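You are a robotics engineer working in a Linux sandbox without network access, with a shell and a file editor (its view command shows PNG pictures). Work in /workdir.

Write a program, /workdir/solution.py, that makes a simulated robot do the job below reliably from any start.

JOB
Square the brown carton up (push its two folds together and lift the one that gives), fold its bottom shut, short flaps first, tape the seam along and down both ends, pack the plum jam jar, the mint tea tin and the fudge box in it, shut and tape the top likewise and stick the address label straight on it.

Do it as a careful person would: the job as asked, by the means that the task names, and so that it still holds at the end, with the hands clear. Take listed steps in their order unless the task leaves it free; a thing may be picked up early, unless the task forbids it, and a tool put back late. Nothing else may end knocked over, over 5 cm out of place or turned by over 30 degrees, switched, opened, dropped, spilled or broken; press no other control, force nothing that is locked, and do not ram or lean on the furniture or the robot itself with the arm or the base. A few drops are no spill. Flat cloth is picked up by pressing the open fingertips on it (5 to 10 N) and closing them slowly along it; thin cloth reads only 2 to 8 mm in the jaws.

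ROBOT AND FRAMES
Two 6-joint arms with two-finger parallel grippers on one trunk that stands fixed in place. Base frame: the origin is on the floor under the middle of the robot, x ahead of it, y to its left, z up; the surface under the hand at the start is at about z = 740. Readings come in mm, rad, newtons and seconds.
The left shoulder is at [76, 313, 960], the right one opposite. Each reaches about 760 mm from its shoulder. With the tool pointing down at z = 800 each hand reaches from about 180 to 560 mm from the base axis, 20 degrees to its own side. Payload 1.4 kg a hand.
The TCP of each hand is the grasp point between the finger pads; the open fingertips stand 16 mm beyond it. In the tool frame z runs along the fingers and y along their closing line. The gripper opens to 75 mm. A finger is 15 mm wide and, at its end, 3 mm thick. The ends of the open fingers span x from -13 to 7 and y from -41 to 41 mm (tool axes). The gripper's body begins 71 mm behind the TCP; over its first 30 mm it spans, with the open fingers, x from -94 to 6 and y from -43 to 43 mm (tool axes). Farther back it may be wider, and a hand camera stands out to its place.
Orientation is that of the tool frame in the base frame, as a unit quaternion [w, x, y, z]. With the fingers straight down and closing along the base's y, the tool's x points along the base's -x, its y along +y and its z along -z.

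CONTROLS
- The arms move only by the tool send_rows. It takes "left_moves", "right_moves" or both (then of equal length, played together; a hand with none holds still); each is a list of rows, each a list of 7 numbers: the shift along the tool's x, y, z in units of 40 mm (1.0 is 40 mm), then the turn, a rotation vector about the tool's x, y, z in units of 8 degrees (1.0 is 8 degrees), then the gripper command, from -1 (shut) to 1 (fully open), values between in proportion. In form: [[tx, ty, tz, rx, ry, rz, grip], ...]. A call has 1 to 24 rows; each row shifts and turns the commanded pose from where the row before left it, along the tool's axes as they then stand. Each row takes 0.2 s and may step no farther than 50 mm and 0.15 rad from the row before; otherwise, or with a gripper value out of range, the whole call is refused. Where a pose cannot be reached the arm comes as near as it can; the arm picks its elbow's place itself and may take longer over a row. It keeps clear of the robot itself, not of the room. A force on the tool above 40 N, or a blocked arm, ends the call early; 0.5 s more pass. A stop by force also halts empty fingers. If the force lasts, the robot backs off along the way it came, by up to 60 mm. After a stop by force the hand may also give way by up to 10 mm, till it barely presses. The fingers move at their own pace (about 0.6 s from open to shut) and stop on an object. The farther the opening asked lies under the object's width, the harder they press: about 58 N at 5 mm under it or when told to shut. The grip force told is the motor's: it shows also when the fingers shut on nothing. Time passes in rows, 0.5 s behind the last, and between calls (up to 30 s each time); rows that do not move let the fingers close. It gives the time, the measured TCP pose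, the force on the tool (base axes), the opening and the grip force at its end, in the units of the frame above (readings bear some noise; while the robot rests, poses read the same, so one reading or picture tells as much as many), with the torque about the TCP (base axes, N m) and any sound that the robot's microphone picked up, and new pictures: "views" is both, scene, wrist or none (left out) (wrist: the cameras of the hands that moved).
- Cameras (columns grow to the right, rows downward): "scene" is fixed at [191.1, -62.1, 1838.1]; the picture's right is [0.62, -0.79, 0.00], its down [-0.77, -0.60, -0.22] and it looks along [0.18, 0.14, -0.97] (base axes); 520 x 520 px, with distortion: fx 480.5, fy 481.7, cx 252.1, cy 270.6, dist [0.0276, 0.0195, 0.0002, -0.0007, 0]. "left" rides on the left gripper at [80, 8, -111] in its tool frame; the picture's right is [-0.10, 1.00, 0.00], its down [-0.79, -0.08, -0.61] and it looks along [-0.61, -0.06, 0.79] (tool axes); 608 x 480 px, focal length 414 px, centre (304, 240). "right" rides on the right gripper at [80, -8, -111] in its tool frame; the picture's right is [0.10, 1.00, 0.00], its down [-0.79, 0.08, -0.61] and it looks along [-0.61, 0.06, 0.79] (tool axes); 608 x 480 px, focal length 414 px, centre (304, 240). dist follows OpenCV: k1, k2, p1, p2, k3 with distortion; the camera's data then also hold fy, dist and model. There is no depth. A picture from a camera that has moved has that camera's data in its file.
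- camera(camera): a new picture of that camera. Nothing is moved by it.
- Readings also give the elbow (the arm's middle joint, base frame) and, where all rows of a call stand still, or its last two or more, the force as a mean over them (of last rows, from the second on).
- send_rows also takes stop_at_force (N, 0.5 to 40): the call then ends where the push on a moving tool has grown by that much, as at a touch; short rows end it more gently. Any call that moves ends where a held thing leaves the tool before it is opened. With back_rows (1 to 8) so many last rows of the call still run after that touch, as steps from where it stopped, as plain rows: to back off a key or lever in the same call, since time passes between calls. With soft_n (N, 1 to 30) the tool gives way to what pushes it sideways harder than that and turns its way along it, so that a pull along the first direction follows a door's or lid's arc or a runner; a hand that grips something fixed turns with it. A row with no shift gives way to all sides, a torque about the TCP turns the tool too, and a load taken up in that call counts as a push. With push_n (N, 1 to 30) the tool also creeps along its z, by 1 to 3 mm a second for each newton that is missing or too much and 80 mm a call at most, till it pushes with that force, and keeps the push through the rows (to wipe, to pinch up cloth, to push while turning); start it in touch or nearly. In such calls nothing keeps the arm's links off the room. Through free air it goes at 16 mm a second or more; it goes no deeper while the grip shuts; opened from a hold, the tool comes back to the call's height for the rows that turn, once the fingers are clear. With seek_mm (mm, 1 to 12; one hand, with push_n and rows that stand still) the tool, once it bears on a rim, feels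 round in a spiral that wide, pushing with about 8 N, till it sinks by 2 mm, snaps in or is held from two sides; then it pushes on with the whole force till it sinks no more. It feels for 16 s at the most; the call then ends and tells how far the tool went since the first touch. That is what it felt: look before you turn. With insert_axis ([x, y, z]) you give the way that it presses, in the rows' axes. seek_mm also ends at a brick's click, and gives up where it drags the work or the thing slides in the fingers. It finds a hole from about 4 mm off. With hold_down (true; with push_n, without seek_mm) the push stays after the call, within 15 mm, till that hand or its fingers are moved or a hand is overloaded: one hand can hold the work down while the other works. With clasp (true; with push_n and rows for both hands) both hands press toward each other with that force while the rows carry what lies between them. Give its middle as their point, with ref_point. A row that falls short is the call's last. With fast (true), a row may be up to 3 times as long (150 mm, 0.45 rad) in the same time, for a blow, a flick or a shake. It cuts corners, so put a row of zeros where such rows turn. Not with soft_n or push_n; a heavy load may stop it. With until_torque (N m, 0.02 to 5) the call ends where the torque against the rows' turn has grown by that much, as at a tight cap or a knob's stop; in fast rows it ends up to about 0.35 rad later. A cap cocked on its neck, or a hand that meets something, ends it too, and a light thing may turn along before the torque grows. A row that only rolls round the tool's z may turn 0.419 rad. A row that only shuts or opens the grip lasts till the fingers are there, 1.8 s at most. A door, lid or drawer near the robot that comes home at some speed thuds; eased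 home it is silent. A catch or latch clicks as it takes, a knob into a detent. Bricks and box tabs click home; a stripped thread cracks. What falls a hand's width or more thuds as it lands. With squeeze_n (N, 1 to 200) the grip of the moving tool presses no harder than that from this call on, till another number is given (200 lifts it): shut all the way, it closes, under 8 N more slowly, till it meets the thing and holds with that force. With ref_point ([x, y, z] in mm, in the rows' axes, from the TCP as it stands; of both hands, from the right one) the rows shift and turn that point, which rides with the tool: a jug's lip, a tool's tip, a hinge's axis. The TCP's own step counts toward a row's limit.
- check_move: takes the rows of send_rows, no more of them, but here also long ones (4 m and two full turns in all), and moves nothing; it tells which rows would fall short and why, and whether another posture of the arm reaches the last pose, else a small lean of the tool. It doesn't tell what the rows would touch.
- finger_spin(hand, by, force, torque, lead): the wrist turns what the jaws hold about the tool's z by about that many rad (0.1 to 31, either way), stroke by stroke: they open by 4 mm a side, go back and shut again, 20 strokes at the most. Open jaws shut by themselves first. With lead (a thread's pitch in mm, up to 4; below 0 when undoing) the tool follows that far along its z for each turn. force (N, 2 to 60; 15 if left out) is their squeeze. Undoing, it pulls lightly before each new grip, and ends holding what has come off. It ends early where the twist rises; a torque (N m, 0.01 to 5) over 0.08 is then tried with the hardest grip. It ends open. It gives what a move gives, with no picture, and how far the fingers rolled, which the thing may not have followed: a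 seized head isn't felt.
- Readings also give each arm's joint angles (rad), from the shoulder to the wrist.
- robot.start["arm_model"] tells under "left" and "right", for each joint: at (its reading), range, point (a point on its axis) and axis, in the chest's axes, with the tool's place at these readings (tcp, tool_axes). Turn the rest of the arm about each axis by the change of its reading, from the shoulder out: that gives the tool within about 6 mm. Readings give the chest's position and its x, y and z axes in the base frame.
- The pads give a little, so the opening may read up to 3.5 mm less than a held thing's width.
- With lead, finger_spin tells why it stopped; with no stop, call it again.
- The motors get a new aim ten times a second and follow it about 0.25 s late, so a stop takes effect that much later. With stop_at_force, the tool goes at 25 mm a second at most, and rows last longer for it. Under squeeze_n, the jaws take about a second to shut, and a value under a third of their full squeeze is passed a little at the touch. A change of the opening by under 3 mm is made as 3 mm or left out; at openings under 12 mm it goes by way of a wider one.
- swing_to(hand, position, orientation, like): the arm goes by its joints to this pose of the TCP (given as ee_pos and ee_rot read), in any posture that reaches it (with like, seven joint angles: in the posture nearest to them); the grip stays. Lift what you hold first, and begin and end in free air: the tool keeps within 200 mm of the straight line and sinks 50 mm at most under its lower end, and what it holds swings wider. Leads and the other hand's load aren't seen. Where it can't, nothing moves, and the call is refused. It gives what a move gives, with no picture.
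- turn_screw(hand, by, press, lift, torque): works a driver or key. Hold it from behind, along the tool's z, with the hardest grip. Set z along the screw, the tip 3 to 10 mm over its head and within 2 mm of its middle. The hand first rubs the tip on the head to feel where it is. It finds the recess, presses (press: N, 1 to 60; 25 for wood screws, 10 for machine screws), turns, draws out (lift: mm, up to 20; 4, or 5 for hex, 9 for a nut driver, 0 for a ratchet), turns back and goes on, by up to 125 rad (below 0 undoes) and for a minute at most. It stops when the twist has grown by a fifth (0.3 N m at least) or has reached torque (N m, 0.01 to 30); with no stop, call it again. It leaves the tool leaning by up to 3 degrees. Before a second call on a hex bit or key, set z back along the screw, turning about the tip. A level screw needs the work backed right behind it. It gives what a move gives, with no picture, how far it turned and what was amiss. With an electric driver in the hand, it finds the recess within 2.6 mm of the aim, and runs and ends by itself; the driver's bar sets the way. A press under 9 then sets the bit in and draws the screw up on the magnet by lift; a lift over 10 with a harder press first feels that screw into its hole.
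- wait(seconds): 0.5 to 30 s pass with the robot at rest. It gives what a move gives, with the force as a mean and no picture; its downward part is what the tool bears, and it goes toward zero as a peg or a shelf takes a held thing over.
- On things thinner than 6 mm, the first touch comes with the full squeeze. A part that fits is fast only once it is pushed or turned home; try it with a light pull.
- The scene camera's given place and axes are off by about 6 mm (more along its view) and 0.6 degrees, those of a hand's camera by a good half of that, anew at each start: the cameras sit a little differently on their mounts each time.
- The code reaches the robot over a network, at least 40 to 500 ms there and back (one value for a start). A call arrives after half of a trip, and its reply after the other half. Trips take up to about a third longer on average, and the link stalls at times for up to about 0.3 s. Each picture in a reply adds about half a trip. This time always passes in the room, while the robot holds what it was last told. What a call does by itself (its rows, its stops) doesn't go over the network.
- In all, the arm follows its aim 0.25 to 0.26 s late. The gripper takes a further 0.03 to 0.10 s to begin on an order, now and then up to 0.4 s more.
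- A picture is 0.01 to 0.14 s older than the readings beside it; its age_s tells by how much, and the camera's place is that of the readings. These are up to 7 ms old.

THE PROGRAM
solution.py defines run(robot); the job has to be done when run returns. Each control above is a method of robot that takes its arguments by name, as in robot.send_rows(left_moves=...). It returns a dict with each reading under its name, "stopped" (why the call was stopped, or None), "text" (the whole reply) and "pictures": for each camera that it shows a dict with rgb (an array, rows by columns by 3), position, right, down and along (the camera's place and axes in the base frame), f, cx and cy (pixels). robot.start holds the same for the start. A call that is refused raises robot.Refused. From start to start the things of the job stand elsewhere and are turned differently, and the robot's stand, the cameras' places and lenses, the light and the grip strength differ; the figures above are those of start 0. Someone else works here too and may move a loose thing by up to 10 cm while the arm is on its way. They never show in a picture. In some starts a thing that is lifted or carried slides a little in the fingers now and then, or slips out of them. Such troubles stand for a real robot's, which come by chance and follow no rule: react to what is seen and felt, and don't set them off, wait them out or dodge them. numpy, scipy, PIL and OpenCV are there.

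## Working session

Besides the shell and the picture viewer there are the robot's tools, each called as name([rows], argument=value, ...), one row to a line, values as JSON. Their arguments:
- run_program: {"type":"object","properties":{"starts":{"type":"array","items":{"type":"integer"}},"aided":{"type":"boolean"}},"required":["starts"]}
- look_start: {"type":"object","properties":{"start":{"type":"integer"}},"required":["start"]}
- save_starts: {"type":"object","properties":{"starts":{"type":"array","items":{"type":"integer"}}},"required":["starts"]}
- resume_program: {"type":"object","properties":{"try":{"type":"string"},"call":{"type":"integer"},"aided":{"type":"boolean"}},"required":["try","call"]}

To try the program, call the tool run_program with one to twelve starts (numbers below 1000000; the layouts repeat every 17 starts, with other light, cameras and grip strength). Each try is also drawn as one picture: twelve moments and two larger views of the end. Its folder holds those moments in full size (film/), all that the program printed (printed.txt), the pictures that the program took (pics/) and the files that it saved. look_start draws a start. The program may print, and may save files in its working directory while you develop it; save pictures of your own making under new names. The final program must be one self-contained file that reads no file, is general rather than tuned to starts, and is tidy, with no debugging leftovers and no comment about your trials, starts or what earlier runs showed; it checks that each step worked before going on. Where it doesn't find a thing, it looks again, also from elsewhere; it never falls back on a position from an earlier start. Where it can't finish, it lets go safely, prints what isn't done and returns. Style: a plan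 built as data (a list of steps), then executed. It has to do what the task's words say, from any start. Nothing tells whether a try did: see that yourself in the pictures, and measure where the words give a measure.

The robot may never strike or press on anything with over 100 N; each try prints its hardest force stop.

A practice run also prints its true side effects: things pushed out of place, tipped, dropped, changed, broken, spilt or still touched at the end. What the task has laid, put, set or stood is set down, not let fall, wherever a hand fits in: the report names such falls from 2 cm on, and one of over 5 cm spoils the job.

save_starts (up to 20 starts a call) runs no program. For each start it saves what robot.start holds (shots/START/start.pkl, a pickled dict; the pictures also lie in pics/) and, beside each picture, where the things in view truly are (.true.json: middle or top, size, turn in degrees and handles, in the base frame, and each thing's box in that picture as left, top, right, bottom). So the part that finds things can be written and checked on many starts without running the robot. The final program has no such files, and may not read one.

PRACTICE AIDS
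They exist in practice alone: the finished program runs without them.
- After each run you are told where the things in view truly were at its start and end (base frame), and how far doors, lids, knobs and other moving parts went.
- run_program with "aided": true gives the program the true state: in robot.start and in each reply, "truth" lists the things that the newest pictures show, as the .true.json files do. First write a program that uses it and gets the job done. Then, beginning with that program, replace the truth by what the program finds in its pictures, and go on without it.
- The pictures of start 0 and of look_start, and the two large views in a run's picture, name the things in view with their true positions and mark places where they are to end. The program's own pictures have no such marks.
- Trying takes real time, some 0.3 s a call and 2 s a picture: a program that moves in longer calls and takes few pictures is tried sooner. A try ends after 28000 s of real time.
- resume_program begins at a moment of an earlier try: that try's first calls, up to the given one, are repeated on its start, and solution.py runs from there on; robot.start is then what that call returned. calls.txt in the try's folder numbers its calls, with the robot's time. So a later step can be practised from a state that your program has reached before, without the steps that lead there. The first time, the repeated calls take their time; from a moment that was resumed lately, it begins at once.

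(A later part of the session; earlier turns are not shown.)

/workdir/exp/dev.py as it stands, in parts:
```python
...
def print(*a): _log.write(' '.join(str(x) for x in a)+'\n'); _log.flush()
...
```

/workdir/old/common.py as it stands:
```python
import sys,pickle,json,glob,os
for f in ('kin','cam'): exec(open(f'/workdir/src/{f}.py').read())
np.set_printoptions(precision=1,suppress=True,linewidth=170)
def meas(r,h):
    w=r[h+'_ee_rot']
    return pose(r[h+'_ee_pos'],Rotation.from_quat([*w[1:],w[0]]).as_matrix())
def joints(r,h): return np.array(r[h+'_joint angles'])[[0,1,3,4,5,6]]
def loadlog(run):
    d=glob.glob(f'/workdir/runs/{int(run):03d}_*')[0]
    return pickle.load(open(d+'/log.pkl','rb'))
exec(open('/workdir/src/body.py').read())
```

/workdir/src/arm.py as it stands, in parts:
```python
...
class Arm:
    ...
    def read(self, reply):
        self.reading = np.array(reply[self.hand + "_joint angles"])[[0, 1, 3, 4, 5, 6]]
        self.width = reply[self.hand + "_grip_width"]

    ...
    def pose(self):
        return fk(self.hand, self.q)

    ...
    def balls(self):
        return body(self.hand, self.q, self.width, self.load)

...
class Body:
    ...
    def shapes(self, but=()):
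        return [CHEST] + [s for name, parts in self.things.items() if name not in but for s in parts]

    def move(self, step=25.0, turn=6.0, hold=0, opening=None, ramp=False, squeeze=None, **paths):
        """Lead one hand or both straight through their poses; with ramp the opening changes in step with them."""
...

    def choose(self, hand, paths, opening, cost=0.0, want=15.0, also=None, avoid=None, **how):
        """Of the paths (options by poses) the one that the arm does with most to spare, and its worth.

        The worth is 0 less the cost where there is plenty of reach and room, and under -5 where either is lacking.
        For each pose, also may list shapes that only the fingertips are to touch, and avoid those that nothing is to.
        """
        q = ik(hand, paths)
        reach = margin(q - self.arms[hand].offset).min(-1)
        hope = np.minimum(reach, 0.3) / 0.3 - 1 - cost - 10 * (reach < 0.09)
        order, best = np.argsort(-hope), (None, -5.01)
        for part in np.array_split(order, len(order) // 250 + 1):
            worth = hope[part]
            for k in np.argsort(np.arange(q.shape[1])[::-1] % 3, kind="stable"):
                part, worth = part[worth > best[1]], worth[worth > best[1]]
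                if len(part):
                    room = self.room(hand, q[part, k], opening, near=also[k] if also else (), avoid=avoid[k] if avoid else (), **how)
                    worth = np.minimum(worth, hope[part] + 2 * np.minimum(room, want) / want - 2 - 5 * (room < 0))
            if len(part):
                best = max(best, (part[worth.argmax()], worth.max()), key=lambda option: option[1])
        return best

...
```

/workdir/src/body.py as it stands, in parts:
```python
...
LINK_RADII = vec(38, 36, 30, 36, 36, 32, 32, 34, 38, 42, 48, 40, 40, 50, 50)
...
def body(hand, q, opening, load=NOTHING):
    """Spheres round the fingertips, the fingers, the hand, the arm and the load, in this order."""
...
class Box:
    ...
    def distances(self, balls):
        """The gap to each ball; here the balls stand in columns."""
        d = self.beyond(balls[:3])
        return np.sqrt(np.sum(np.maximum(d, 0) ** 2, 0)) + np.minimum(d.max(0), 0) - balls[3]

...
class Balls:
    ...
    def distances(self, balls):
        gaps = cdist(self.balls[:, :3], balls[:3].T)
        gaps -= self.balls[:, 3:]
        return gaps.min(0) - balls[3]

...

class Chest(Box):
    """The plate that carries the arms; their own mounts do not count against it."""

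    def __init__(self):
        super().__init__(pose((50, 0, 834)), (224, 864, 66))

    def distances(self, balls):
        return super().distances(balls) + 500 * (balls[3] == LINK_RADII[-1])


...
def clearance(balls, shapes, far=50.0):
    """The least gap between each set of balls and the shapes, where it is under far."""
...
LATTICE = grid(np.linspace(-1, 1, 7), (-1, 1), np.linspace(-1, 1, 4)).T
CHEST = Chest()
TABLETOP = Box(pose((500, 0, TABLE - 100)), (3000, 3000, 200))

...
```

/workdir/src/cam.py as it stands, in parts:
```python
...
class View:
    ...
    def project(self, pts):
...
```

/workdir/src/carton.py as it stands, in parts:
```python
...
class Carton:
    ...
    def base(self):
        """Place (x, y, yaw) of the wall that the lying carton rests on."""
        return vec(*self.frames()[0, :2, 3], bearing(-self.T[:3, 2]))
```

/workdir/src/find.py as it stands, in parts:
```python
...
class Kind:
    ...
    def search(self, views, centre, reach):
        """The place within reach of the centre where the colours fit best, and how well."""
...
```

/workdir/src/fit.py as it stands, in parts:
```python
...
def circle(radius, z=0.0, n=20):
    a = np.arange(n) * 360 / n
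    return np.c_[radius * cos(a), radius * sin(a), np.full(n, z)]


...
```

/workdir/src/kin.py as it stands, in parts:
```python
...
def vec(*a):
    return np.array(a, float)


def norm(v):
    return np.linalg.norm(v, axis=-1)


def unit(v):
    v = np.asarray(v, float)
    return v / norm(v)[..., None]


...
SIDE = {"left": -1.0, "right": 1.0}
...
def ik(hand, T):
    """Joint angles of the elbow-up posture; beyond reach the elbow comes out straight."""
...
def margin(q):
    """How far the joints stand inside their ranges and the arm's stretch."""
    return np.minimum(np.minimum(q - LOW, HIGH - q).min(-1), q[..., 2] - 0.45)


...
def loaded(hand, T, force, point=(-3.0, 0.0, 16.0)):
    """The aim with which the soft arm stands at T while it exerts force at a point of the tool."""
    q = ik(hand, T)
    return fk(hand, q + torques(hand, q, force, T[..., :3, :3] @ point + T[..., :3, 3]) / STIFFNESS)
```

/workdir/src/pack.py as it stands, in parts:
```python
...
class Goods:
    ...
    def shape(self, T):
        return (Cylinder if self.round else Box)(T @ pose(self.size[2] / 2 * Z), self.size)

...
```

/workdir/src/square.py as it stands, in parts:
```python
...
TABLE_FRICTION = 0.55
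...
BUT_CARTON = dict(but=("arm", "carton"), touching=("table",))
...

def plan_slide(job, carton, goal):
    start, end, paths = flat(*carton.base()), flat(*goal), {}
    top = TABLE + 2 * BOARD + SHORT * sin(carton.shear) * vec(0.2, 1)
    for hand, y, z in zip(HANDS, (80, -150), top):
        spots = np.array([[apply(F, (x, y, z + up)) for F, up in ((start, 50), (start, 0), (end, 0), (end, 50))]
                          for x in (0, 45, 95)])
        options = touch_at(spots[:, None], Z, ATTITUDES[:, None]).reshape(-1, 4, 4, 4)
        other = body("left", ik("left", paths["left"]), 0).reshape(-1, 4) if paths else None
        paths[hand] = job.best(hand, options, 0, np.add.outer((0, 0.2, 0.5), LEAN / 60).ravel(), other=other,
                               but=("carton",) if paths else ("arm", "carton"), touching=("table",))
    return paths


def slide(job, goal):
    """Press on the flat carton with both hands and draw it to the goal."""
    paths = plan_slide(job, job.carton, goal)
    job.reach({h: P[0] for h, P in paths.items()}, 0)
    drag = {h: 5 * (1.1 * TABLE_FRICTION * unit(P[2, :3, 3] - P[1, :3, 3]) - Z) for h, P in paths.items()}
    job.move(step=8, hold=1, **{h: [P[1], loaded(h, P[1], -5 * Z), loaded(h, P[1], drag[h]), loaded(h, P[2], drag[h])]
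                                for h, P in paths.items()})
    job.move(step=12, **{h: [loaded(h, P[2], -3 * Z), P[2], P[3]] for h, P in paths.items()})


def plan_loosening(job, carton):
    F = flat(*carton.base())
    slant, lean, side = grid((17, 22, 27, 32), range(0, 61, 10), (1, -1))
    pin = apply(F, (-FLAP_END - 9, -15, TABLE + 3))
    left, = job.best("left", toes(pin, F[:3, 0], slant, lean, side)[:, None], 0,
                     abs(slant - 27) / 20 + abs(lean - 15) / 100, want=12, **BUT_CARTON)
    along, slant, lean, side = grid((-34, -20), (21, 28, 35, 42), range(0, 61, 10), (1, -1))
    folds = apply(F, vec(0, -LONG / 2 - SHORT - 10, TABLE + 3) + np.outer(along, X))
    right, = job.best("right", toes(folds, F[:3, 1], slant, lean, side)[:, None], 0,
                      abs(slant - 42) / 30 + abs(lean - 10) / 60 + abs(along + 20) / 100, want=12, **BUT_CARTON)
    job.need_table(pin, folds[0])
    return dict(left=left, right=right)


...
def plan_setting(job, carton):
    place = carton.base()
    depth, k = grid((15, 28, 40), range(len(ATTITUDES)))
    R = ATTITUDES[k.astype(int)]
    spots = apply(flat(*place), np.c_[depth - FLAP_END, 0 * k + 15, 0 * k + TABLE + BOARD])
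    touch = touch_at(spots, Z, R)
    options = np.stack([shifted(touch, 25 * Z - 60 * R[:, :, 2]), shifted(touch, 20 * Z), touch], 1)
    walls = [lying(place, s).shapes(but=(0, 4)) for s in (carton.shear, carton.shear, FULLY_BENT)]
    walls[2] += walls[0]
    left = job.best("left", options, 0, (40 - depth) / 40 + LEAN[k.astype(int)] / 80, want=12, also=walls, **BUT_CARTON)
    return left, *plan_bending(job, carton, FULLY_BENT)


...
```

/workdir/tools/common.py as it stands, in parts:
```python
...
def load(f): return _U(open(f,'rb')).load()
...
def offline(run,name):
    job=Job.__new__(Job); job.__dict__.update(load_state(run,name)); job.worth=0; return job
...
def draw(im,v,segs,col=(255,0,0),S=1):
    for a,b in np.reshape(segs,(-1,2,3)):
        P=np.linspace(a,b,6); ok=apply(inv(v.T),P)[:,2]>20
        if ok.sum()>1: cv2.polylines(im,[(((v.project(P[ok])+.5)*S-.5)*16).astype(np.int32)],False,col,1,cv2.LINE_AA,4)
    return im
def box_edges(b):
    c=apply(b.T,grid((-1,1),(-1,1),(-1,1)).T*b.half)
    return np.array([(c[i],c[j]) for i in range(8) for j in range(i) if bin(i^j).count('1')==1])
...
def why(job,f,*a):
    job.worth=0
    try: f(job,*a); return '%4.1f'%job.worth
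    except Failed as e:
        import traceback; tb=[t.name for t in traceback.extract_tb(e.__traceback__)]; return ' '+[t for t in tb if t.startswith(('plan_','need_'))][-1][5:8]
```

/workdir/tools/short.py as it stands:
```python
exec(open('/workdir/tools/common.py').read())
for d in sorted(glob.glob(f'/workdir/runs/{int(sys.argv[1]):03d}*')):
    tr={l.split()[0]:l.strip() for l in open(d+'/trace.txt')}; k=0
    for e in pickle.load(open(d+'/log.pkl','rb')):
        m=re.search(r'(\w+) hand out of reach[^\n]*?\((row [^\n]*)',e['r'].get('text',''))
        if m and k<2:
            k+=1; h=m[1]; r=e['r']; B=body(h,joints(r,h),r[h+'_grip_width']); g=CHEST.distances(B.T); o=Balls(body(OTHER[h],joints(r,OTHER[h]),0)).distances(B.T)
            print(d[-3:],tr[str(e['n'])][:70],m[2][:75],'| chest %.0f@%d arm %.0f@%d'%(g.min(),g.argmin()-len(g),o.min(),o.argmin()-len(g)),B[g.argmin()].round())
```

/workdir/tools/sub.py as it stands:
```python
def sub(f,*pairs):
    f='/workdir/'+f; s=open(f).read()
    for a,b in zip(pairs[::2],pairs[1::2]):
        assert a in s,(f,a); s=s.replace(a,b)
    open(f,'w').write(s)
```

run_program(starts=[0,1], aided=true)

```text
start 0: the program ran to its end; ended at 55 s after 707 calls; force stops 0; side effects: none; picture: runs/092_start0/film.png
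truly, at the start (base frame, mm): plum jam jar middle [562.0, 210.0, 778.0], turned 177.0 degrees; brown carton inside top [332.0, 12.0, 818.0], turned -97.0 degrees; mint tea tin middle [457.0, 216.0, 779.0], turned 177.0 degrees; fudge box middle [512.0, 298.0, 764.0], turned 179.0 degrees; address label middle [516.0, -343.0, 815.0], turned -106.0 degrees; blue tape gun middle [422.0, -552.0, 769.0], turned -15.0 degrees; label feeder middle [541.0, -350.0, 777.0], turned -106.0 degrees; brown carton right wall middle [352.0, -177.0, 744.0], turned to 2.0 degrees (shut 90.0, open 0.0); brown carton right bottom flap middle [268.0, -166.0, 744.0], turned to -0.0 degrees (shut 90.0, open 0.0); brown carton right top flap middle [437.0, -188.0, 744.0], turned to -0.0 degrees (shut 90.0, open 0.0); brown carton back wall middle [357.0, -142.0, 751.0], turned to 178.0 degrees (shut 90.0, open 0.0); brown carton back bottom flap middle [269.0, -131.0, 751.0], turned to 0.0 degrees (shut 90.0, open 0.0); brown carton back top flap middle [445.0, -153.0, 751.0], turned to 0.0 degrees (shut 90.0, open 0.0); gift tray middle [509.0, 253.0, 746.0], turned 177.0 degrees
truly, at the end (base frame, mm): plum jam jar middle [562.0, 210.0, 778.0], turned 177.0 degrees; brown carton inside top [332.0, 12.0, 818.0], turned -97.0 degrees; mint tea tin middle [457.0, 216.0, 779.0], turned 177.0 degrees; fudge box middle [512.0, 298.0, 764.0], turned 179.0 degrees; address label middle [516.0, -343.0, 815.0], turned -106.0 degrees; label feeder middle [541.0, -350.0, 777.0], turned -106.0 degrees; brown carton back wall middle [357.0, -142.0, 751.0], turned to 178.0 degrees (shut 90.0, open 0.0); brown carton back bottom flap middle [269.0, -131.0, 751.0], turned to 0.0 degrees (shut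 90.0, open 0.0); blue tape gun middle [422.0, -552.0, 769.0], turned -15.0 degrees; gift tray middle [509.0, 253.0, 746.0], turned 177.0 degrees; brown carton back top flap middle [445.0, -153.0, 751.0], turned to 0.0 degrees (shut 90.0, open 0.0)
truly, parts that move: brown carton right wall turns from 90 (shut) to 0 (open) degrees: 2 at the start, 2 to 2 on the way, 2 at the end; brown carton right bottom flap turns from 90 (shut) to 0 (open) degrees: -0 at the start, -0 to -0 on the way, -0 at the end; brown carton right top flap turns from 90 (shut) to 0 (open) degrees: -0 at the start, -0 to -0 on the way, -0 at the end; brown carton back wall turns from 90 (shut) to 0 (open) degrees: 178 at the start, 178 to 178 on the way, 178 at the end; brown carton back bottom flap turns from 90 (shut) to 0 (open) degrees: 0 at the start, 0 to 0 on the way, 0 at the end; brown carton back top flap turns from 90 (shut) to 0 (open) degrees: 0 at the start, 0 to 0 on the way, 0 at the end

start 1: the program ran to its end; ended at 86 s after 707 calls; force stops 0; side effects: none; picture: runs/092_start1/film.png
truly, at the start (base frame, mm): brown carton middle [375.0, 33.0, 742.0], turned -79.0 degrees; plum jam jar middle [619.0, 331.0, 778.0], turned -176.0 degrees; brown carton inside top [331.0, 24.0, 818.0], turned -79.0 degrees; mint tea tin middle [515.0, 325.0, 779.0], turned -176.0 degrees; fudge box middle [559.0, 413.0, 764.0], turned -174.0 degrees; address label middle [470.0, -307.0, 815.0], turned -81.0 degrees; brown carton back bottom flap middle [317.0, -131.0, 751.0], turned to 0.0 degrees (shut 90.0, open 0.0); brown carton front bottom flap middle [287.0, 16.0, 742.0], turned to 0.0 degrees (shut 90.0, open 0.0); brown carton left bottom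 flap middle [284.0, 51.0, 748.0], turned to 0.0 degrees (shut 90.0, open 0.0); brown carton back wall middle [404.0, -114.0, 751.0], turned to 178.0 degrees (shut 90.0, open 0.0); brown carton left wall middle [368.0, 67.0, 748.0], turned to 2.0 degrees (shut 90.0, open 0.0); brown carton back top flap middle [491.0, -97.0, 751.0], turned to 0.0 degrees (shut 90.0, open 0.0); brown carton front top flap middle [462.0, 50.0, 742.0], turned to 0.0 degrees (shut 90.0, open 0.0); brown carton left top flap middle [451.0, 84.0, 748.0], turned to 0.0 degrees (shut 90.0, open 0.0); label feeder middle [495.0, -303.0, 777.0], turned -81.0 degrees; gift tray middle [562.0, 368.0, 746.0], turned -176.0 degrees
truly, at the end (base frame, mm): brown carton middle [375.0, 33.0, 742.0], turned -79.0 degrees; plum jam jar middle [619.0, 331.0, 778.0], turned -176.0 degrees; brown carton inside top [331.0, 24.0, 818.0], turned -79.0 degrees; mint tea tin middle [515.0, 325.0, 779.0], turned -176.0 degrees; fudge box middle [559.0, 413.0, 764.0], turned -174.0 degrees; address label middle [470.0, -307.0, 815.0], turned -81.0 degrees; label feeder middle [495.0, -303.0, 777.0], turned -81.0 degrees; blue tape gun middle [428.0, -498.0, 769.0], turned 15.0 degrees; brown carton back bottom flap middle [317.0, -131.0, 751.0], turned to 0.0 degrees (shut 90.0, open 0.0); gift tray middle [562.0, 368.0, 746.0], turned -176.0 degrees; brown carton left wall middle [368.0, 67.0, 748.0], turned to 2.0 degrees (shut 90.0, open 0.0); brown carton back wall middle [404.0, -114.0, 751.0], turned to 178.0 degrees (shut 90.0, open 0.0); brown carton left bottom flap middle [284.0, 51.0, 748.0], turned to 0.0 degrees (shut 90.0, open 0.0); brown carton left top flap middle [451.0, 84.0, 748.0], turned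 to 0.0 degrees (shut 90.0, open 0.0)
truly, parts that move: brown carton back bottom flap turns from 90 (shut) to 0 (open) degrees: 0 at the start, 0 to 0 on the way, 0 at the end; brown carton front bottom flap turns from 90 (shut) to 0 (open) degrees: 0 at the start, 0 to 0 on the way, 0 at the end; brown carton left bottom flap turns from 90 (shut) to 0 (open) degrees: 0 at the start, 0 to 0 on the way, 0 at the end; brown carton back wall turns from 90 (shut) to 0 (open) degrees: 178 at the start, 178 to 178 on the way, 178 at the end; brown carton left wall turns from 90 (shut) to 0 (open) degrees: 2 at the start, 2 to 2 on the way, 2 at the end; brown carton back top flap turns from 90 (shut) to 0 (open) degrees: 0 at the start, 0 to 0 on the way, 0 at the end; brown carton front top flap turns from 90 (shut) to 0 (open) degrees: 0 at the start, 0 to 0 on the way, 0 at the end; brown carton left top flap turns from 90 (shut) to 0 (open) degrees: 0 at the start, 0 to 0 on the way, 0 at the end
```

```bash
cd /workdir; cat runs/092_start0/out.txt | cut -c1-500 | head -20; python3 - <<'E'
exec(open('/workdir/tools/common.py').read())
import collections
c=collections.Counter()
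for s in (0,1):
    for h,P,t in pickle.load(open(f'runs/092_start{s}/probe.pkl','rb')):
        c[re.sub(r'[\d.]+','#',t)[:110]]+=1
for k,v in c.most_common(8): print(v,k)
E
```

```text
every row is in reach
every row is in reach
left hand would fall short: row 16, 17, 18, 19, 20, 21, 22, 23 (row 16: the arm would meet the robot's body; short by 9.0 mm and 0.0 rad; no clear posture reaches the last pose from here)
every row is in reach
right hand would fall short: row 17, 18, 19, 20, 21, 22, 23 (row 17: the arm would meet the robot's body; short by 7.0 mm and 0.0 rad; no clear posture reaches the last pose from here)
every row is in reach
588 every row is in reach
61 left hand would fall short: row # (row #: the arm would meet the robot's body; short by # mm and # rad; no cle
61 right hand would fall short: row #, # (row #: the arm would meet the robot's body; short by # mm and # rad; no
54 right hand would fall short: row # (row #: the arm would meet the robot's body; short by # mm and # rad; no cl
45 left hand would fall short: row #, #, #, #, #, # (row #: the arm would meet the robot's body; short by # mm an
43 left hand would fall short: row #, # (row #: the arm would meet the robot's body; short by # mm and # rad; no 
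43 right hand would fall short: row #, #, #, #, # (row #: the arm would meet the robot's body; short by # mm and 
42 left hand would fall short: row #, #, # (row #: the arm would meet the robot's body; short by # mm and # rad; 
```

```bash
cd /workdir; cat > /tmp/a.py <<'E'
exec(open('/workdir/tools/common.py').read())
good=[];bad=[]
for s in (0,1):
    for h,P,t in pickle.load(open(f'runs/092_start{s}/probe.pkl','rb')):
        m=re.search(r'\(row (\d+): ([^;]*); short by ([\d.]+)',t)
        if m and int(m[1])<5: continue
        k=int(m[1])-1 if m else len(P)
        S=vec(1,-SIDE[h],1,1)
        B=body(h,ik(h,P[2:]),0)*S
        good.append(B[:k-2])
        if m and 'body' in m[2]:
            b=B[k-2]; a=B[k-3]; f=np.clip(1-float(m[3])/8,-0.5,1); bad.append(a+(b-a)*f)
good=np.vstack(good); bad=np.array(bad); print(good.shape,bad.shape)
pickle.dump((good,bad),open('/tmp/gb.pkl','wb'))
g=np.array([CHEST.distances(b.T) for b in bad]); near=g.min(1)<45
print('near chest',near.sum())
G=np.array([CHEST.distances(b.T) for b in good])
for k in range(bad.shape[1]):
    s=near&(g.argmin(1)==k)
    if s.sum()>3 : print(k,bad[0,k,3],s.sum(),np.percentile(g[s,k],[5,50,95,100]),'good min',G[:,k].min().round())
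far=bad[~near]
import matplotlib
E
python3 /tmp/a.py 2>&1 | tail -40
```

```text
(24760, 77, 4) (798, 77, 4)
near chest 718
1 3.0 20 [-1.5  2.4 31.8 38.2] good min -8.0
6 3.0 14 [-0.   3.1 16.2 17.4] good min -6.0
7 4.0 4 [-2.   0.2 16.  18.7] good min -5.0
12 6.0 7 [-4.  -0.6  3.8  4.8] good min -5.0
15 8.0 7 [-2.7  0.7 34.9 36.4] good min -2.0
16 10.0 6 [-9.3 -7.3 -4.1 -4.1] good min -12.0
19 13.0 12 [-14.1  -8.5  -5.   -4. ] good min -15.0
27 6.0 4 [-1.6 -0.8 35.3 41.5] good min -3.0
30 8.0 6 [-8.3 -3.1 -2.4 -2.4] good min -10.0
31 10.0 10 [-9.6 -6.8 -3.  -1.5] good min -11.0
34 13.0 16 [-14.4  -9.5  -5.4  -5.1] good min -15.0
38 5.0 4 [-1.6  0.3  5.7  6.7] good min -6.0
39 4.0 5 [-3.1 -0.8  0.4  0.6] good min -4.0
40 15.0 24 [-8.5 -1.8  2.   6.9] good min -11.0
42 15.0 34 [-12.1  -1.1   2.5   6.1] good min -16.0
43 15.0 8 [-13.1  -6.8   3.3   5.4] good min -10.0
45 15.0 7 [-7.8 -4.6 -2.4 -2. ] good min -11.0
46 15.0 11 [-12.5  -9.2  -0.8   0. ] good min -14.0
48 15.0 13 [-9.6 -4.6 -2.6 -2.6] good min -10.0
49 6.0 30 [-13.8  -5.3   0.4  11. ] good min -13.0
50 6.0 27 [-14.6  -6.6   0.4   3.2] good min -17.0
51 6.0 29 [-14.3  -4.4  19.6  40. ] good min -18.0
52 6.0 25 [-13.7  -5.1   1.8  21.8] good min -14.0
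53 16.0 9 [-7.2 -1.2  5.1  6.4] good min -8.0
55 31.0 12 [-8.1 -4.2  3.3  5. ] good min -10.0
56 31.0 35 [-9.1 -3.3  6.1  6.2] good min -11.0
60 7.0 5 [-11.7   1.4   9.3  10.8] good min -9.0
61 18.0 256 [-15.1  -4.    8.9  39.7] good min -20.0
62 38.0 5 [-10.4  -9.3  -7.4  -7.3] good min -12.0
63 36.0 6 [-12.8  -9.9  -7.7  -7.6] good min -10.0
65 36.0 8 [-3.1  0.1  0.8  0.9] good min -3.0
66 36.0 17 [-3.6 -0.7  4.   4.6] good min -2.0
Traceback (most recent call last):
  File "/tmp/a.py", line 22, in <module>
    import matplotlib
ModuleNotFoundError: No module named 'matplotlib'
```

```bash
cd /workdir; cat > /tmp/a.py <<'E'
exec(open('/workdir/tools/common.py').read())
good,bad=pickle.load(open('/tmp/gb.pkl','rb'))
g=np.array([CHEST.distances(b.T) for b in bad]); rest=bad[g.min(1)>10]; print(len(rest))
G=good[:,:-1].reshape(-1,4); G=G[(G[:,0]<260)&(abs(G[:,1])<260)]
ims=[]
for z in (880,910,950,1000,1050,1100,1150,1200,1250,1300):
    im=np.full((300,260,3),255,np.uint8)
    for b in G[abs(G[:,2]-z)<G[:,3]]:
        r=np.sqrt(b[3]**2-(b[2]-z)**2)
        for s in (1,-1): cv2.circle(im,(int(130+s*b[1]/2),int(180-b[0]/2)),int(r/2),(120,200,120),-1)
    for x in (0,100,200): cv2.line(im,(0,180-x//2),(260,180-x//2),(0,0,0),1)
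    for y in (-200,-100,0,100,200): cv2.line(im,(130+y//2,0),(130+y//2,300),(0,0,0),1)
    cv2.putText(im,str(z),(5,280),0,.6,(0,0,255),2); ims.append(im)
cv2.imwrite('/tmp/o.png',np.vstack([np.hstack(ims[:5]),np.hstack(ims[5:])]))
# fit box(es)
from scipy.optimize import differential_evolution
Gd=good[:,:-1]; Gd=Gd[((Gd[...,0]<260)&(abs(Gd[...,1])<220)).any(1)]
def gapb(B,x1,y,z1): return Box(pose(((x1-300)/2,0,(800+z1)/2)),(x1+300,2*y,z1-800)).distances(B.reshape(-1,4).T).reshape(B.shape[:2]).min(1)
for x1,y,z1 in [(150,70,1200),(130,80,1300),(160,100,1000),(120,100,1400)]:
    print(x1,y,z1,np.percentile(gapb(rest[:,:-1],x1,y,z1),[0,10,50,90,100]),np.percentile(gapb(Gd,x1,y,z1),[0,.1,1]))
E
python3 /tmp/a.py 2>&1 | tail -40
```

```text
104
150 70 1200 [-106.2  -89.   -20.8  148.3  192.9] [-107.5 -103.9  -96.2]
130 80 1300 [-116.2 -105.6  -63.9  148.3  182.9] [-117.1 -112.9 -103.9]
160 100 1000 [-88.  -59.   51.9 132.2 162.9] [-111.8  -99.2  -74.9]
120 100 1400 [-136.2 -121.5  -86.7  132.8  162.9] [-135.6 -127.3 -109.9]
```

View /tmp/o.png

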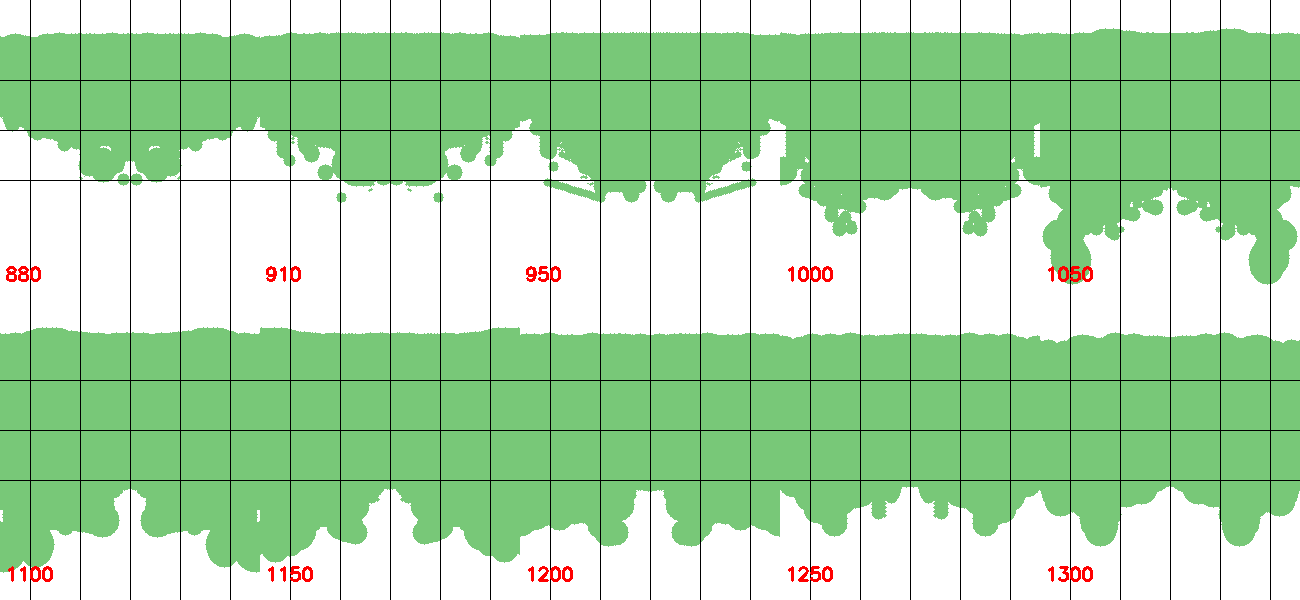

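```bash
cd /workdir; cat > /tmp/a.py <<'E'
exec(open('/workdir/tools/common.py').read())
good,bad=pickle.load(open('/tmp/gb.pkl','rb'))
g=np.array([CHEST.distances(b.T) for b in bad]); rest=bad[g.min(1)>10]
def selfgap(B,a=slice(0,67),b=slice(73,77)):
    D=norm(B[:,a,None,:3]-B[:,None,b,:3])-B[:,a,None,3]-B[:,None,b,3]
    D=D.reshape(len(B),-1); k=D.argmin(1); return D.min(1),k//4,k%4
d,i,j=selfgap(rest); dg=selfgap(good)[0]
print(np.percentile(dg,[0,.1,1,5]))
for b,dd,ii,jj,gg in list(zip(rest,d,i,j,g[g.min(1)>10]))[::3]: print('%4.0f'%dd,ii,jj,b[ii,:3].round(),'chest %.0f@%d'%(gg.min(),gg.argmin()))
E
python3 /tmp/a.py 2>&1 | tail -40; python3 tools/short.py 91
```

```text
[-13.9  -3.5  14.2  47. ]
 187 66 0 [  14.  123. 1283.] chest 154@74
 100 61 2 [  84.  148. 1061.] chest 143@74
 132 65 1 [  43.  116. 1134.] chest 79@61
 176 65 0 [  64.   85. 1229.] chest 133@6
 114 65 1 [  32.  201. 1156.] chest 134@74
 177 61 0 [  91.   75. 1171.] chest 158@74
 169 66 0 [  -0.  195. 1258.] chest 142@74
  24 61 1 [  15.  234. 1065.] chest 70@5
   6 61 2 [151. 295. 958.] chest 22@52
 174 52 2 [  61.   66. 1042.] chest 118@1
 251 65 0 [  42.  219. 1462.] chest 158@74
 126 66 1 [  55.  205. 1178.] chest 131@74
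  94 66 1 [  95.  122. 1044.] chest 68@61
 147 61 2 [ 107.   78. 1015.] chest 53@1
   4 61 2 [136. 263. 934.] chest 49@61
 186 65 0 [   5.  153. 1291.] chest 151@74
 129 66 1 [  40.  102. 1113.] chest 157@74
  -3 61 2 [ 123.  280. 1005.] chest 88@1
 220 66 0 [  50.  179. 1386.] chest 154@74
  -2 61 2 [120. 245. 981.] chest 70@1
 158 66 0 [ -11.  183. 1223.] chest 144@74
 -10 59 2 [109. 343. 960.] chest 16@6
  -2 46 2 [140. 292. 945.] chest 19@7
  15 61 1 [  85.  259. 1036.] chest 53@1
 180 65 0 [  90.   69. 1231.] chest 157@74
  69 61 2 [  95.  192. 1056.] chest 94@6
  32 61 1 [  93.  220. 1034.] chest 62@49
 213 40 0 [ 104.  135. 1314.] chest 154@74
   8 61 2 [ 109.  311. 1024.] chest 103@1
 163 40 1 [ 147.  102. 1095.] chest 144@6
  -3 56 2 [ 118.  365. 1000.] chest 11@49
 195 66 0 [ 103.   23. 1237.] chest 116@6
   4 61 2 [138. 266. 974.] chest 65@51
  -9 61 2 [115. 319. 982.] chest 38@1
 232 66 0 [  65.  197. 1417.] chest 155@74
103 103 travel:697 t244 l [309.2 141. 812.8] F[-25.6 -1.1 30. ] w0 row 16: the arm would meet the robot's body; short by 10.0 mm and 0.07 rad) | chest 1@-37 arm 306@-14 [178.  99. 845.  15.]
103 104 set_square:1263 t247 l [347.6 125.2 752. ] F[-11.8 -0.9 1.6] w0 row 10: the arm would meet the robot's body; short by 5.0 mm and 0.017 rad) | chest 1@-21 arm 311@-14 [191. 109. 882.  31.]
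104 116 set_square:1263 t323 l [347.2 104.9 749.5] F[ -1.4 0.5 -11. ] w0 row 14: the arm would meet the robot's body; short by 9.0 mm and 0.035 rad) | chest 14@-21 arm 311@-14 [207. 101. 869.  31.]
104 124 set_square:1263 t342 l [330. 117. 747.4] F[ 0.3 0.6 -12.4] w0 row 14: the arm would meet the robot's body; short by 9.0 mm and 0.035 rad) | chest 8@-21 arm 309@-14 [199. 104. 877.  31.]
105 267 roll:1752 t660 r [ 115.7 70.7 1067.6] F[-27. -42.1 15.1] w22 row 8: the arm would meet the robot's body; short by 4.0 mm and 0.0 rad) | chest 146@-16 arm 111@-72 [ 120.  -80. 1031.   18.]
110 106 set_square:1263 t269 l [347.9 119.5 748.4] F[ 0. 0.9 -12.7] w0 row 13: the arm would meet the robot's body; short by 6.0 mm and 0.017 rad) | chest 9@-13 arm 277@-14 [197.  83. 884.  30.]
110 107 back_off:2252 t270 l [347.9 119.5 748.4] F[-35.8 0.3 18.9] w0 row 1: the arm would meet the robot's body; short by 11.0 mm and 0.0 rad) | chest 9@-13 arm 277@-14 [197.  83. 884.  30.]
111 104 set_square:1263 t255 l [349. 171.2 749.2] F[ 3.1 0.9 -14.2] w0 row 12: the arm would meet the robot's body; short by 7.0 mm and 0.035 rad) | chest 6@-13 arm 331@-14 [193. 136. 885.  30.]
111 113 set_square:1263 t272 l [350.2 171.3 748.9] F[ 0.8 0.9 -13.8] w0 row 12: the arm would meet the robot's body; short by 8.0 mm and 0.035 rad) | chest 4@-13 arm 331@-14 [192. 137. 883.  30.]
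112 93 set_square:1263 t234 l [354.9 90.8 747.9] F[ 0.7 0.6 -13.1] w0 row 15: the arm would meet the robot's body; short by 5.0 mm and 0.017 rad) | chest 20@-11 arm 260@-14 [191.  59. 915.  36.]
112 101 set_square:1263 t253 l [347.9 93.5 747.9] F[ -0.5 0.3 -12.1] w0 row 15: the arm would meet the robot's body; short by 9.0 mm and 0.035 rad) | chest 18@-11 arm 258@-14 [185.  63. 915.  36.]
114 105 set_square:1263 t243 l [347.1 129.3 748.7] F[ 0.8 -0.1 -12.1] w0 row 13: the arm would meet the robot's body; short by 9.0 mm and 0.035 rad) | chest 9@-13 arm 302@-14 [196. 107. 887.  30.]
114 106 back_off:2252 t244 l [347.1 129.3 748.7] F[-41. -1.1 22.1] w0 row 1: the arm would meet the robot's body; short by 12.0 mm and 0.017 rad) | chest 9@-13 arm 302@-14 [196. 107. 887.  30.]
116 18 travel:697 t36 l [ 89.9 -54.4 1208. ] F[ 50.7 -76.2 -36.4] w75 row 12: the arm would meet the robot's body; short by 23.0 mm and 0.035 rad | chest 150@-3 arm 69@-76 [  66.  322. 1057.   40.]
116 21 travel:697 t40 l [ 75.8 -66.4 1206.6] F[ 17.8 -153.8 -33.7] w75 row 3: the arm would meet the robot's body; short by 12.0 mm and 0.052 rad) | chest 152@-3 arm 69@-76 [  65.  316. 1059.   40.]
```

```bash
cd /workdir; cat > /tmp/a.py <<'E'
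exec(open('/workdir/tools/common.py').read())
GQ=[];BQ=[]
for s in (0,1):
    for h,P,t in pickle.load(open(f'runs/092_start{s}/probe.pkl','rb')):
        m=re.search(r'\(row (\d+): ([^;]*); short by ([\d.]+)',t)
        if m and int(m[1])<5: continue
        k=int(m[1])-1 if m else len(P)
        q=ik(h,P[2:]); GQ.append(q[:k-2])
        if m and 'body' in m[2]: BQ.append(q[k-2])
GQ=np.vstack(GQ);BQ=np.array(BQ); pickle.dump((GQ,BQ),open('/tmp/gq.pkl','wb'))
B=body('left',BQ,0); G=body('left',GQ,0)
def selfgap(B,a=slice(0,67),b=slice(73,77)):
    D=norm(B[:,a,None,:3]-B[:,None,b,:3])-B[:,a,None,3]-B[:,None,b,3]
    return D.reshape(len(B),-1).min(1)
rest=(clearance(B,[CHEST])>10)&(selfgap(B)>35); np.set_printoptions(precision=2)
for q,b in list(zip(BQ[rest],B[rest]))[::2]:
    k=norm(b[:,:2]-(-30,0)).argmin(); print(q,b[k].round(),k)
E
python3 /tmp/a.py 2>&1 | tail -40
```

```text
[ 1.77 -0.31  1.86  0.41  2.   -0.97] [  -6.  -28. 1240.   16.] 53
[ 1.73 -0.16  2.51  0.33  2.12 -1.19] [  13.   12. 1055.   36.] 63
[ 1.77 -0.29  2.41 -0.11  2.24  0.29] [   4.   22. 1167.   36.] 63
[ 1.82  0.18  2.7  -1.31  2.08 -1.48] [ -25.  -35. 1002.   16.] 53
[ 1.36 -0.15  2.2   0.53  1.13  1.49] [ -23.   27. 1102.   18.] 61
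[ 2.   -0.67  2.53  0.15  2.21 -1.56] [ -37.   23. 1113.    6.] 50
[1.69 0.12 1.3  0.9  2.61 1.19] [  13.   21. 1320.   36.] 66
[ 1.96 -0.54  2.06  0.68  2.13 -1.82] [ -45.   23. 1167.    6.] 50
[ 1.78 -0.2   2.28  1.02  2.27 -1.38] [   1.   20. 1083.   36.] 63
[1.65 0.17 1.58 1.15 2.04 0.89] [ -12.   14. 1071.    7.] 60
[ 2.02 -0.06  0.62  1.24  2.27  1.11] [  -6.    1. 1397.    6.] 27
[ 1.9  -0.36  2.1   1.18  2.42 -1.34] [ -27.   49. 1169.   36.] 63
[ 1.6  -0.15  1.94  1.16  1.27 -1.52] [ -20.   -2. 1075.    6.] 50
[1.68 0.11 1.82 0.76 2.35 0.8 ] [ -2.  11. 996.  18.] 61
[ 1.52 -0.25  1.55  0.27  1.26  0.79] [ -29.   27. 1248.   18.] 61
[1.63 0.23 1.74 1.2  1.4  0.23] [ -23.   17. 1009.    6.] 51
[ 2.05 -0.3   2.31  0.9   2.96 -0.93] [  23.   14. 1073.    6.] 50
[ 1.74 -0.06  2.16  1.28  2.04 -1.  ] [  10.    7. 1063.   36.] 63
[ 1.78 -0.26  2.32  1.02  2.44 -1.04] [   3.   33. 1083.   36.] 63
[ 2.   -0.51  2.19  0.77  1.68 -1.53] [ -20.   10. 1039.    4.] 2
[ 1.33 -0.26  2.07  0.3   1.36  1.45] [  -5.   -4. 1154.   18.] 61
[ 2.04 -0.36  2.07  1.15  2.96  0.76] [  33.   20. 1163.    6.] 49
[ 1.51 -0.14  1.92  0.49  1.53  0.84] [ -22.   23. 1086.   18.] 61
[ 2.08 -0.21  2.29  0.9   2.07 -1.45] [ -28.   48. 1002.   15.] 45
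[ 1.61 -0.    1.02  0.56  2.14  0.35] [  35.  -35. 1283.   18.] 61
[ 1.94 -0.3   1.37  1.35  2.91  1.71] [ -22.   32. 1237.   18.] 61
[ 1.73  0.09  1.25  1.35  2.12 -0.85] [  13.    4. 1273.   31.] 56
[ 1.45 -0.09  2.73 -0.72  1.46  1.18] [-34.  33. 953.  18.] 61
[ 1.71 -0.33  1.86  0.92  1.66 -0.07] [ -18.  -17. 1168.    6.] 49
[ 2.   -0.64  2.38  0.27  2.21 -0.16] [ -41.   18. 1147.    6.] 49
[ 1.51 -0.14  2.33  0.79  1.26  1.88] [-21.  23. 903.   3.] 6
```

```bash
cd /workdir; cat > /tmp/a.py <<'E'
exec(open('/workdir/tools/common.py').read())
GQ,BQ=pickle.load(open('/tmp/gq.pkl','rb'))
B=body('left',BQ,0); G=body('left',GQ,0)
def selfgap(B,a=slice(0,67),b=slice(73,77)):
    D=norm(B[:,a,None,:3]-B[:,None,b,:3])-B[:,a,None,3]-B[:,None,b,3]
    return D.reshape(len(B),-1).min(1)
rest=(clearance(B,[CHEST])>10)&(selfgap(B)>35)
for x in (-20,-30,-40,-50):
    M=Box(pose((x,0,1200)),(30,30,800)); print(x,np.percentile(clearance(B[rest],[M],200),[0,10,50,90,100]),np.percentile(clearance(G,[M],200),[0,.1,1]))
E
python3 /tmp/a.py; cat tools/sub.py; for s in 102 105 106 107 112; do N=14 W=170 tools/s 91 $s; done
```

```text
-20 [-32.  -21.9 -14.5   1.   17. ] [-22.  -13.2   1. ]
-30 [-22.  -14.9  -8.    2.9  27. ] [-12.  -5.   8.]
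-40 [-14.   -9.   -0.5   4.9  36. ] [-7.  1. 16.]
-50 [-11.  -2.   4.  12.  46.] [-4.   7.8 24. ]
def sub(f,*pairs):
    f='/workdir/'+f; s=open(f).read()
    for a,b in zip(pairs[::2],pairs[1::2]):
        assert a in s,(f,a); s=s.replace(a,b)
    open(f,'w').write(s)
## runs/091_start102
     46 locate plum jam jar True [561.9 210.3   0. ] err [-0.1  0.3  0. ]
     46 locate mint tea tin True [457.9 215.9   0. ] err [ 0.9 -0.1  0. ]
     49 at [366 -68 747] x[-13 -99 -0] z[-99 13 1] sh2 fl[0 0 0 0 0 0 0 0]
-- 2 draw the flat carton within reach
     61 at [406 -91 747] x[-46 -89 -0] z[-89 46 -1] sh2 fl[0 0 0 0 0 0 0 0]
-- 3 lift the fold that gives
     83 at [415 -89 763] x[-44 -90 -0] z[-90 44 -1] sh14 fl[0 0 1 0 0 0 0 0]
-- 4 push the folds together
     104 at [428 -59 804] x[-47 -88 -1] z[-88 47 -0] sh53 fl[0 0 1 0 0 0 0 0]
-- 5 set the carton square
trouble as I set the carton square: no room for the carton
trouble as I set the carton square: no room for the carton
trouble as I set the carton square: no room for the carton
GAVE UP no room for the carton
== mark 5 call 104 t 249.3 real 397
## runs/091_start105
    step.look(job)
    ~~~~~~~~~^^^^^
  File "solution.py", line 2545, in see_carton
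    clear_hands(job); views=[job.look(c) for c in ('scene',*HANDS)]; t=recent_truth(job,3); c=carton_of(job,t)
                                                                                              ~~~~~~~~~^^^^^^^
  File "solution.py", line 2505, in carton_of
    T,sh,fl=true_carton(t,getattr(job,'_tc',None)); job._tc=(sh,fl)
            ~~~~~~~~~~~^^^^^^^^^^^^^^^^^^^^^^^^^^^
  File "solution.py", line 2502, in true_carton
    A,B=np.array(A),np.array(B,float); R=Rotation.align_vectors(B-B.mean(0),A-A.mean(0))[0].as_matrix()
                                         ~~~~~~~~~~~~~~~~~~~~~~^^^^^^^^^^^^^^^^^^^^^^^^^
  File "scipy/spatial/transform/_rotation.pyx", line 3560, in scipy.spatial.transform._rotation.Rotation.align_vectors
ValueError: Cannot align zero length primary vectors

== mark 20 call 406 t 932.1 real 1290
## runs/091_start106
     445 at [443 68 792] x[ 97 -26 -0] z[ 0 -0 100] sh90 fl[ 1 0 0 54 90 90 90 89]
-- 21 crease the top's near short flap
  STOP 451 stopped in row 4 (left hand): the held thing left the tool; the commanded pose is now the measured one
     458 at [448 68 792] x[ 96 -26 1] z[ -1 0 100] sh90 fl[ 1 0 0 88 90 90 90 89]
-- 22 fold the top's far short flap
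  STOP 465 stopped in row 3 (right hand): the arm was blocked (hand on something outside); the commanded pose is now the measured one
trouble as I fold the top's far short flap: stopped in row 3 (right hand): the arm was blocked (hand on something outside); the commanded pose is now the measured one
     471 at [448 68 792] x[ 96 -26 1] z[ -1 0 100] sh90 fl[ 1 0 0 88 90 90 90 89]
     482 at [448 68 792] x[ 96 -26 0] z[ -0 -0 100] sh90 fl[ 1 55 0 88 90 90 90 89]
-- 23 fold the top's first long flap
     500 at [448 68 792] x[ 96 -26 0] z[ -0 0 100] sh90 fl[-1 55 46 88 90 90 90 89]
     518 at [448 68 792] x[ 96 -26 1] z[ -0 0 100] sh90 fl[-1 55 49 88 90 90 90 89]
     536 at [448 68 792] x[ 96 -26 1] z[ -0 0 100] sh90 fl[-1 55 49 88 90 90 90 89]
GAVE UP it did not work
== mark 23 call 482 t 1173.6 real 1553
## runs/091_start107
-- 17 pack the fudge box
     309 locate fudge box True [611.2 372.1 -40.9] err [-1.8  2.1 -0.9]
trouble as I pack the fudge box: no room or reach for the hands
     313 at [446 44 792] x[ 98 -20 0] z[ -0 0 100] sh90 fl[ 1 0 0 1 90 90 90 90]
     318 locate fudge box True [611.2 372.3 -41. ] err [-1.8  2.3 -1. ]
trouble as I pack the fudge box: no room or reach for the hands
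     322 at [446 44 792] x[ 98 -20 0] z[ -0 0 100] sh90 fl[ 1 0 0 1 90 90 90 90]
     327 locate fudge box True [611.2 372.  -40.9] err [-1.8  2.  -0.9]
trouble as I pack the fudge box: no room or reach for the hands
     331 at [446 44 792] x[ 98 -20 0] z[ -0 0 100] sh90 fl[ 1 0 0 1 90 90 90 90]
     336 locate fudge box True [611.4 372.2 -40.9] err [-1.6  2.2 -0.9]
trouble as I pack the fudge box: no room or reach for the hands
     340 at [446 44 792] x[ 98 -20 0] z[ -0 0 100] sh90 fl[ 1 0 0 1 90 90 90 90]
GAVE UP no room or reach for the hands
== mark 17 call 304 t 671.9 real 977
## runs/091_start112
     407 at [436 14 792] x[ 94 -34 0] z[ -0 0 100] sh90 fl[ 0 0 0 1 90 90 90 90]
       fudge box [  7.2   0.8 -25.3] tilt 0
       plum jam jar [ 77.2  42.3 -11.5] tilt 0
       mint tea tin [ 81.2 -32.9 -10.5] tilt 0
-- 20 fold the top's near short flap
     418 at [436 14 792] x[ 94 -34 1] z[ -1 0 100] sh90 fl[ 0 0 0 54 90 90 90 90]
-- 21 crease the top's near short flap
  STOP 424 stopped in row 4 (left hand): the held thing left the tool; the commanded pose is now the measured one
     431 at [441 13 792] x[ 94 -35 0] z[ -0 0 100] sh90 fl[ 0 0 0 87 90 90 90 90]
-- 22 fold the top's far short flap
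     442 at [441 13 792] x[ 94 -35 0] z[ -0 0 100] sh90 fl[ 0 0 0 87 90 90 90 90]
     453 at [441 13 792] x[ 94 -35 0] z[ -0 0 100] sh90 fl[ 0 0 0 87 90 90 90 90]
     464 at [441 13 792] x[ 94 -35 1] z[ -1 0 100] sh90 fl[ 0 0 0 87 90 90 90 90]
GAVE UP it did not work
== mark 22 call 431 t 1004.2 real 1327
```

```bash
cd /workdir; cat > /tmp/e.py <<'E'
exec(open('/workdir/tools/sub.py').read())
sub('src/body.py','''class Chest(Box):
    """The plate that carries the arms; their own mounts do not count against it."""

    def __init__(self):
        super().__init__(pose((50, 0, 834)), (224, 864, 66))

    def distances(self, balls):
        return super().distances(balls) + 500 * (balls[3] == LINK_RADII[-1])
''','''class Mount(Box):
    """A part that carries the arms; their thick roots do not count against it."""

    def distances(self, balls):
        return super().distances(balls) + 500 * (balls[3] >= 40)
''','''CHEST = Chest()
''','''CHEST = Mount(pose((50, 0, 834)), (224, 864, 66))
TRUNK = [CHEST, Box(pose((-35, 0, 1200)), (40, 40, 800)), *(Mount(pose((65, y, 935)), (110, 110, 150)) for y in (-300, 300))]
''')
sub('src/arm.py','return [CHEST] + [s','return TRUNK + [s',
'also=None, avoid=None, **how):','also=None, avoid=None, push=None, **how):',
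'''that nothing is to.
''','''that nothing is to.
        The aims that make the hand push with a force have to keep off the robot itself, too.
''',
'''        order, best = np.argsort(-hope), (None, -5.01)
''','''        order, best = np.argsort(-hope), (None, -5.01)
''',
'''            if len(part):
                best = max(''','''            if len(part) and push is not None:
                aims = ik(hand, loaded(hand, paths[part], push))
                worth -= 6 * ((clearance(body(hand, aims, opening), TRUNK) < 8) | (margin(aims) < 0)).any(1)
            if len(part):
                best = max(''')
sub('src/square.py','''want=12, also=walls, **BUT''','''want=12, also=walls, push=-14 * Z, **BUT''',
'''abs(lean - 15) / 100, want=12, **BUT''','''abs(lean - 15) / 100, want=12, push=-11 * Z, **BUT''',
'''                     want=12, **BUT_CARTON)
    return left''','''                     want=12, push=-9 * Z, **BUT_CARTON)
    return left''',
'''other=other,
''','''other=other, push=drag(spots[0]),
''',
'''    drag = {h: 5 * (1.1 * TABLE_FRICTION * unit(P[2, :3, 3] - P[1, :3, 3]) - Z) for h, P in paths.items()}
    job.move(step=8, hold=1, **{h: [P[1], loaded(h, P[1], -5 * Z), loaded(h, P[1], drag[h]), loaded(h, P[2], drag[h])]
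                                for h, P in paths.items()})
''','''    job.move(step=8, hold=1, **{h: [P[1], loaded(h, P[1], -5 * Z), *loaded(h, P[1:3], drag(P[:, :3, 3]))] for h, P in paths.items()})
''',
'''def plan_slide(''','''def drag(way):
    return 5 * (1.1 * TABLE_FRICTION * unit(way[2] - way[1] + 1e-6) - Z)


def plan_slide(''')
E
python3 /tmp/e.py; cat > /tmp/a.py <<'E'
exec(open('/workdir/tools/common.py').read())
for s in (102,103,104,110,111,112,114,116):
    job=offline(f'91_{s}','5'); print(s,job.carton.base(),job.carton.shear,why(job,plan_setting,job.carton),end=' | ')
    job=offline(f'91_{s}','2'); print(job.carton.base(),why(job,plan_squaring,job.carton.base()),offline(f'91_{s}','3').carton.base())
E
OMP_NUM_THREADS=1 python3 /tmp/a.py
```

```text
102 [448.9 -18.8 -27.8] 52.7  roo | [375.9   6.5  -7.3]  loo [440.9 -24.9 -27.4]
103 [441.8  70.  -15.8] 49.30000000000001 -2.9 | [374.9  32.8  11.1]  loo [438.7  62.7 -14.6]
104 [450.4  58.2 -12.6] 52.599999999999994 -2.8 | [463.   68.7  19.8]  loo [445.1  51.6 -11.9]
110 [445.   85.   -7.4] 51.900000000000006 -3.0 | [381.5  90.9  15.5]  set [439.6  79.4  -5.8]
111 [457.7 124.6 -12.5] 49.900000000000006 -3.5 | [354.9 100.   -0. ]  loo [453.1 109.9 -12.9]
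112 [454.2  61.4  -3.4] 51.69999999999999 -2.7 | Traceback (most recent call last):
  File "/tmp/a.py", line 4, in <module>
    job=offline(f'91_{s}','2'); print(job.carton.base(),why(job,plan_squaring,job.carton.base()),offline(f'91_{s}','3').carton.base())
                                                                                                 ~~~~~~~^^^^^^^^^^^^^^^
  File "<string>", line 22, in offline
  File "<string>", line 17, in load_state
FileNotFoundError: [Errno 2] No such file or directory: '/workdir/runs/091_start112/state_3.pkl'
```

```bash
cd /workdir; ls runs/091_start*/data/*carton.pkl | wc -l; ls runs/091_start106/data | tr '\n' ' '; cat > tools/mont.py <<'E'
exec(open('/workdir/tools/common.py').read())
def tile(v,c=None,c2=None,S=1,size=(430,400)):
    im=np.ascontiguousarray(cv2.resize(v.rgb,None,fx=S,fy=S,interpolation=cv2.INTER_CUBIC))
    for cc,col in ((c,(255,0,0)),(c2,(0,80,255))):
        if cc is not None:
            for b in cc.shapes(): draw(im,v,box_edges(b),col,S)
    return im
def crop(v,im,centre,w=420,h=340,S=1):
    p=(v.project(centre)*S).astype(int); H,W=im.shape[:2]; x=int(np.clip(p[0]-w//2,0,W-w)); y=int(np.clip(p[1]-h//2,0,H-h)); return im[y:y+h,x:x+w]
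if __name__=='__main__':
    rows=[]
    for f in sys.argv[1:]:
        d=load(f); c=d['true']
        rows.append(np.hstack([crop(v,tile(v,S=S),c.T[:3,3],S=S) for v,S in zip(d['views'],(2,1,1))]))
    cv2.imwrite('/tmp/o.png',np.vstack(rows)[...,::-1])
E
python3 tools/mont.py $(ls runs/091_start106/data/*carton.pkl | sed -n '3p;6p;10p;12p')
```

```text
131
0049_carton.pkl 0049_survey.pkl 0060_carton.pkl 0079_carton.pkl 0101_carton.pkl 0122_carton.pkl 0139_carton.pkl 0154_carton.pkl 0165_carton.pkl 0178_carton.pkl 0189_carton.pkl 0207_carton.pkl 0220_carton.pkl 0225_locate.pkl 0227_near.pkl 0240_near.pkl 0256_gunheld.pkl 0288_carton.pkl 0313_carton.pkl 0327_carton.pkl 0332_locate.pkl 0334_near.pkl 0343_goodsheld.pkl 0358_carton.pkl 0363_locate.pkl 0365_near.pkl 0367_near.pkl 0376_goodsheld.pkl 0387_carton.pkl 0389_goodsheld.pkl 0404_carton.pkl 0409_locate.pkl 0411_near.pkl 0419_goodsheld.pkl 0434_carton.pkl 0445_carton.pkl 0458_carton.pkl 0471_carton.pkl 0482_carton.pkl 0500_carton.pkl 0518_carton.pkl 0536_carton.pkl 
```

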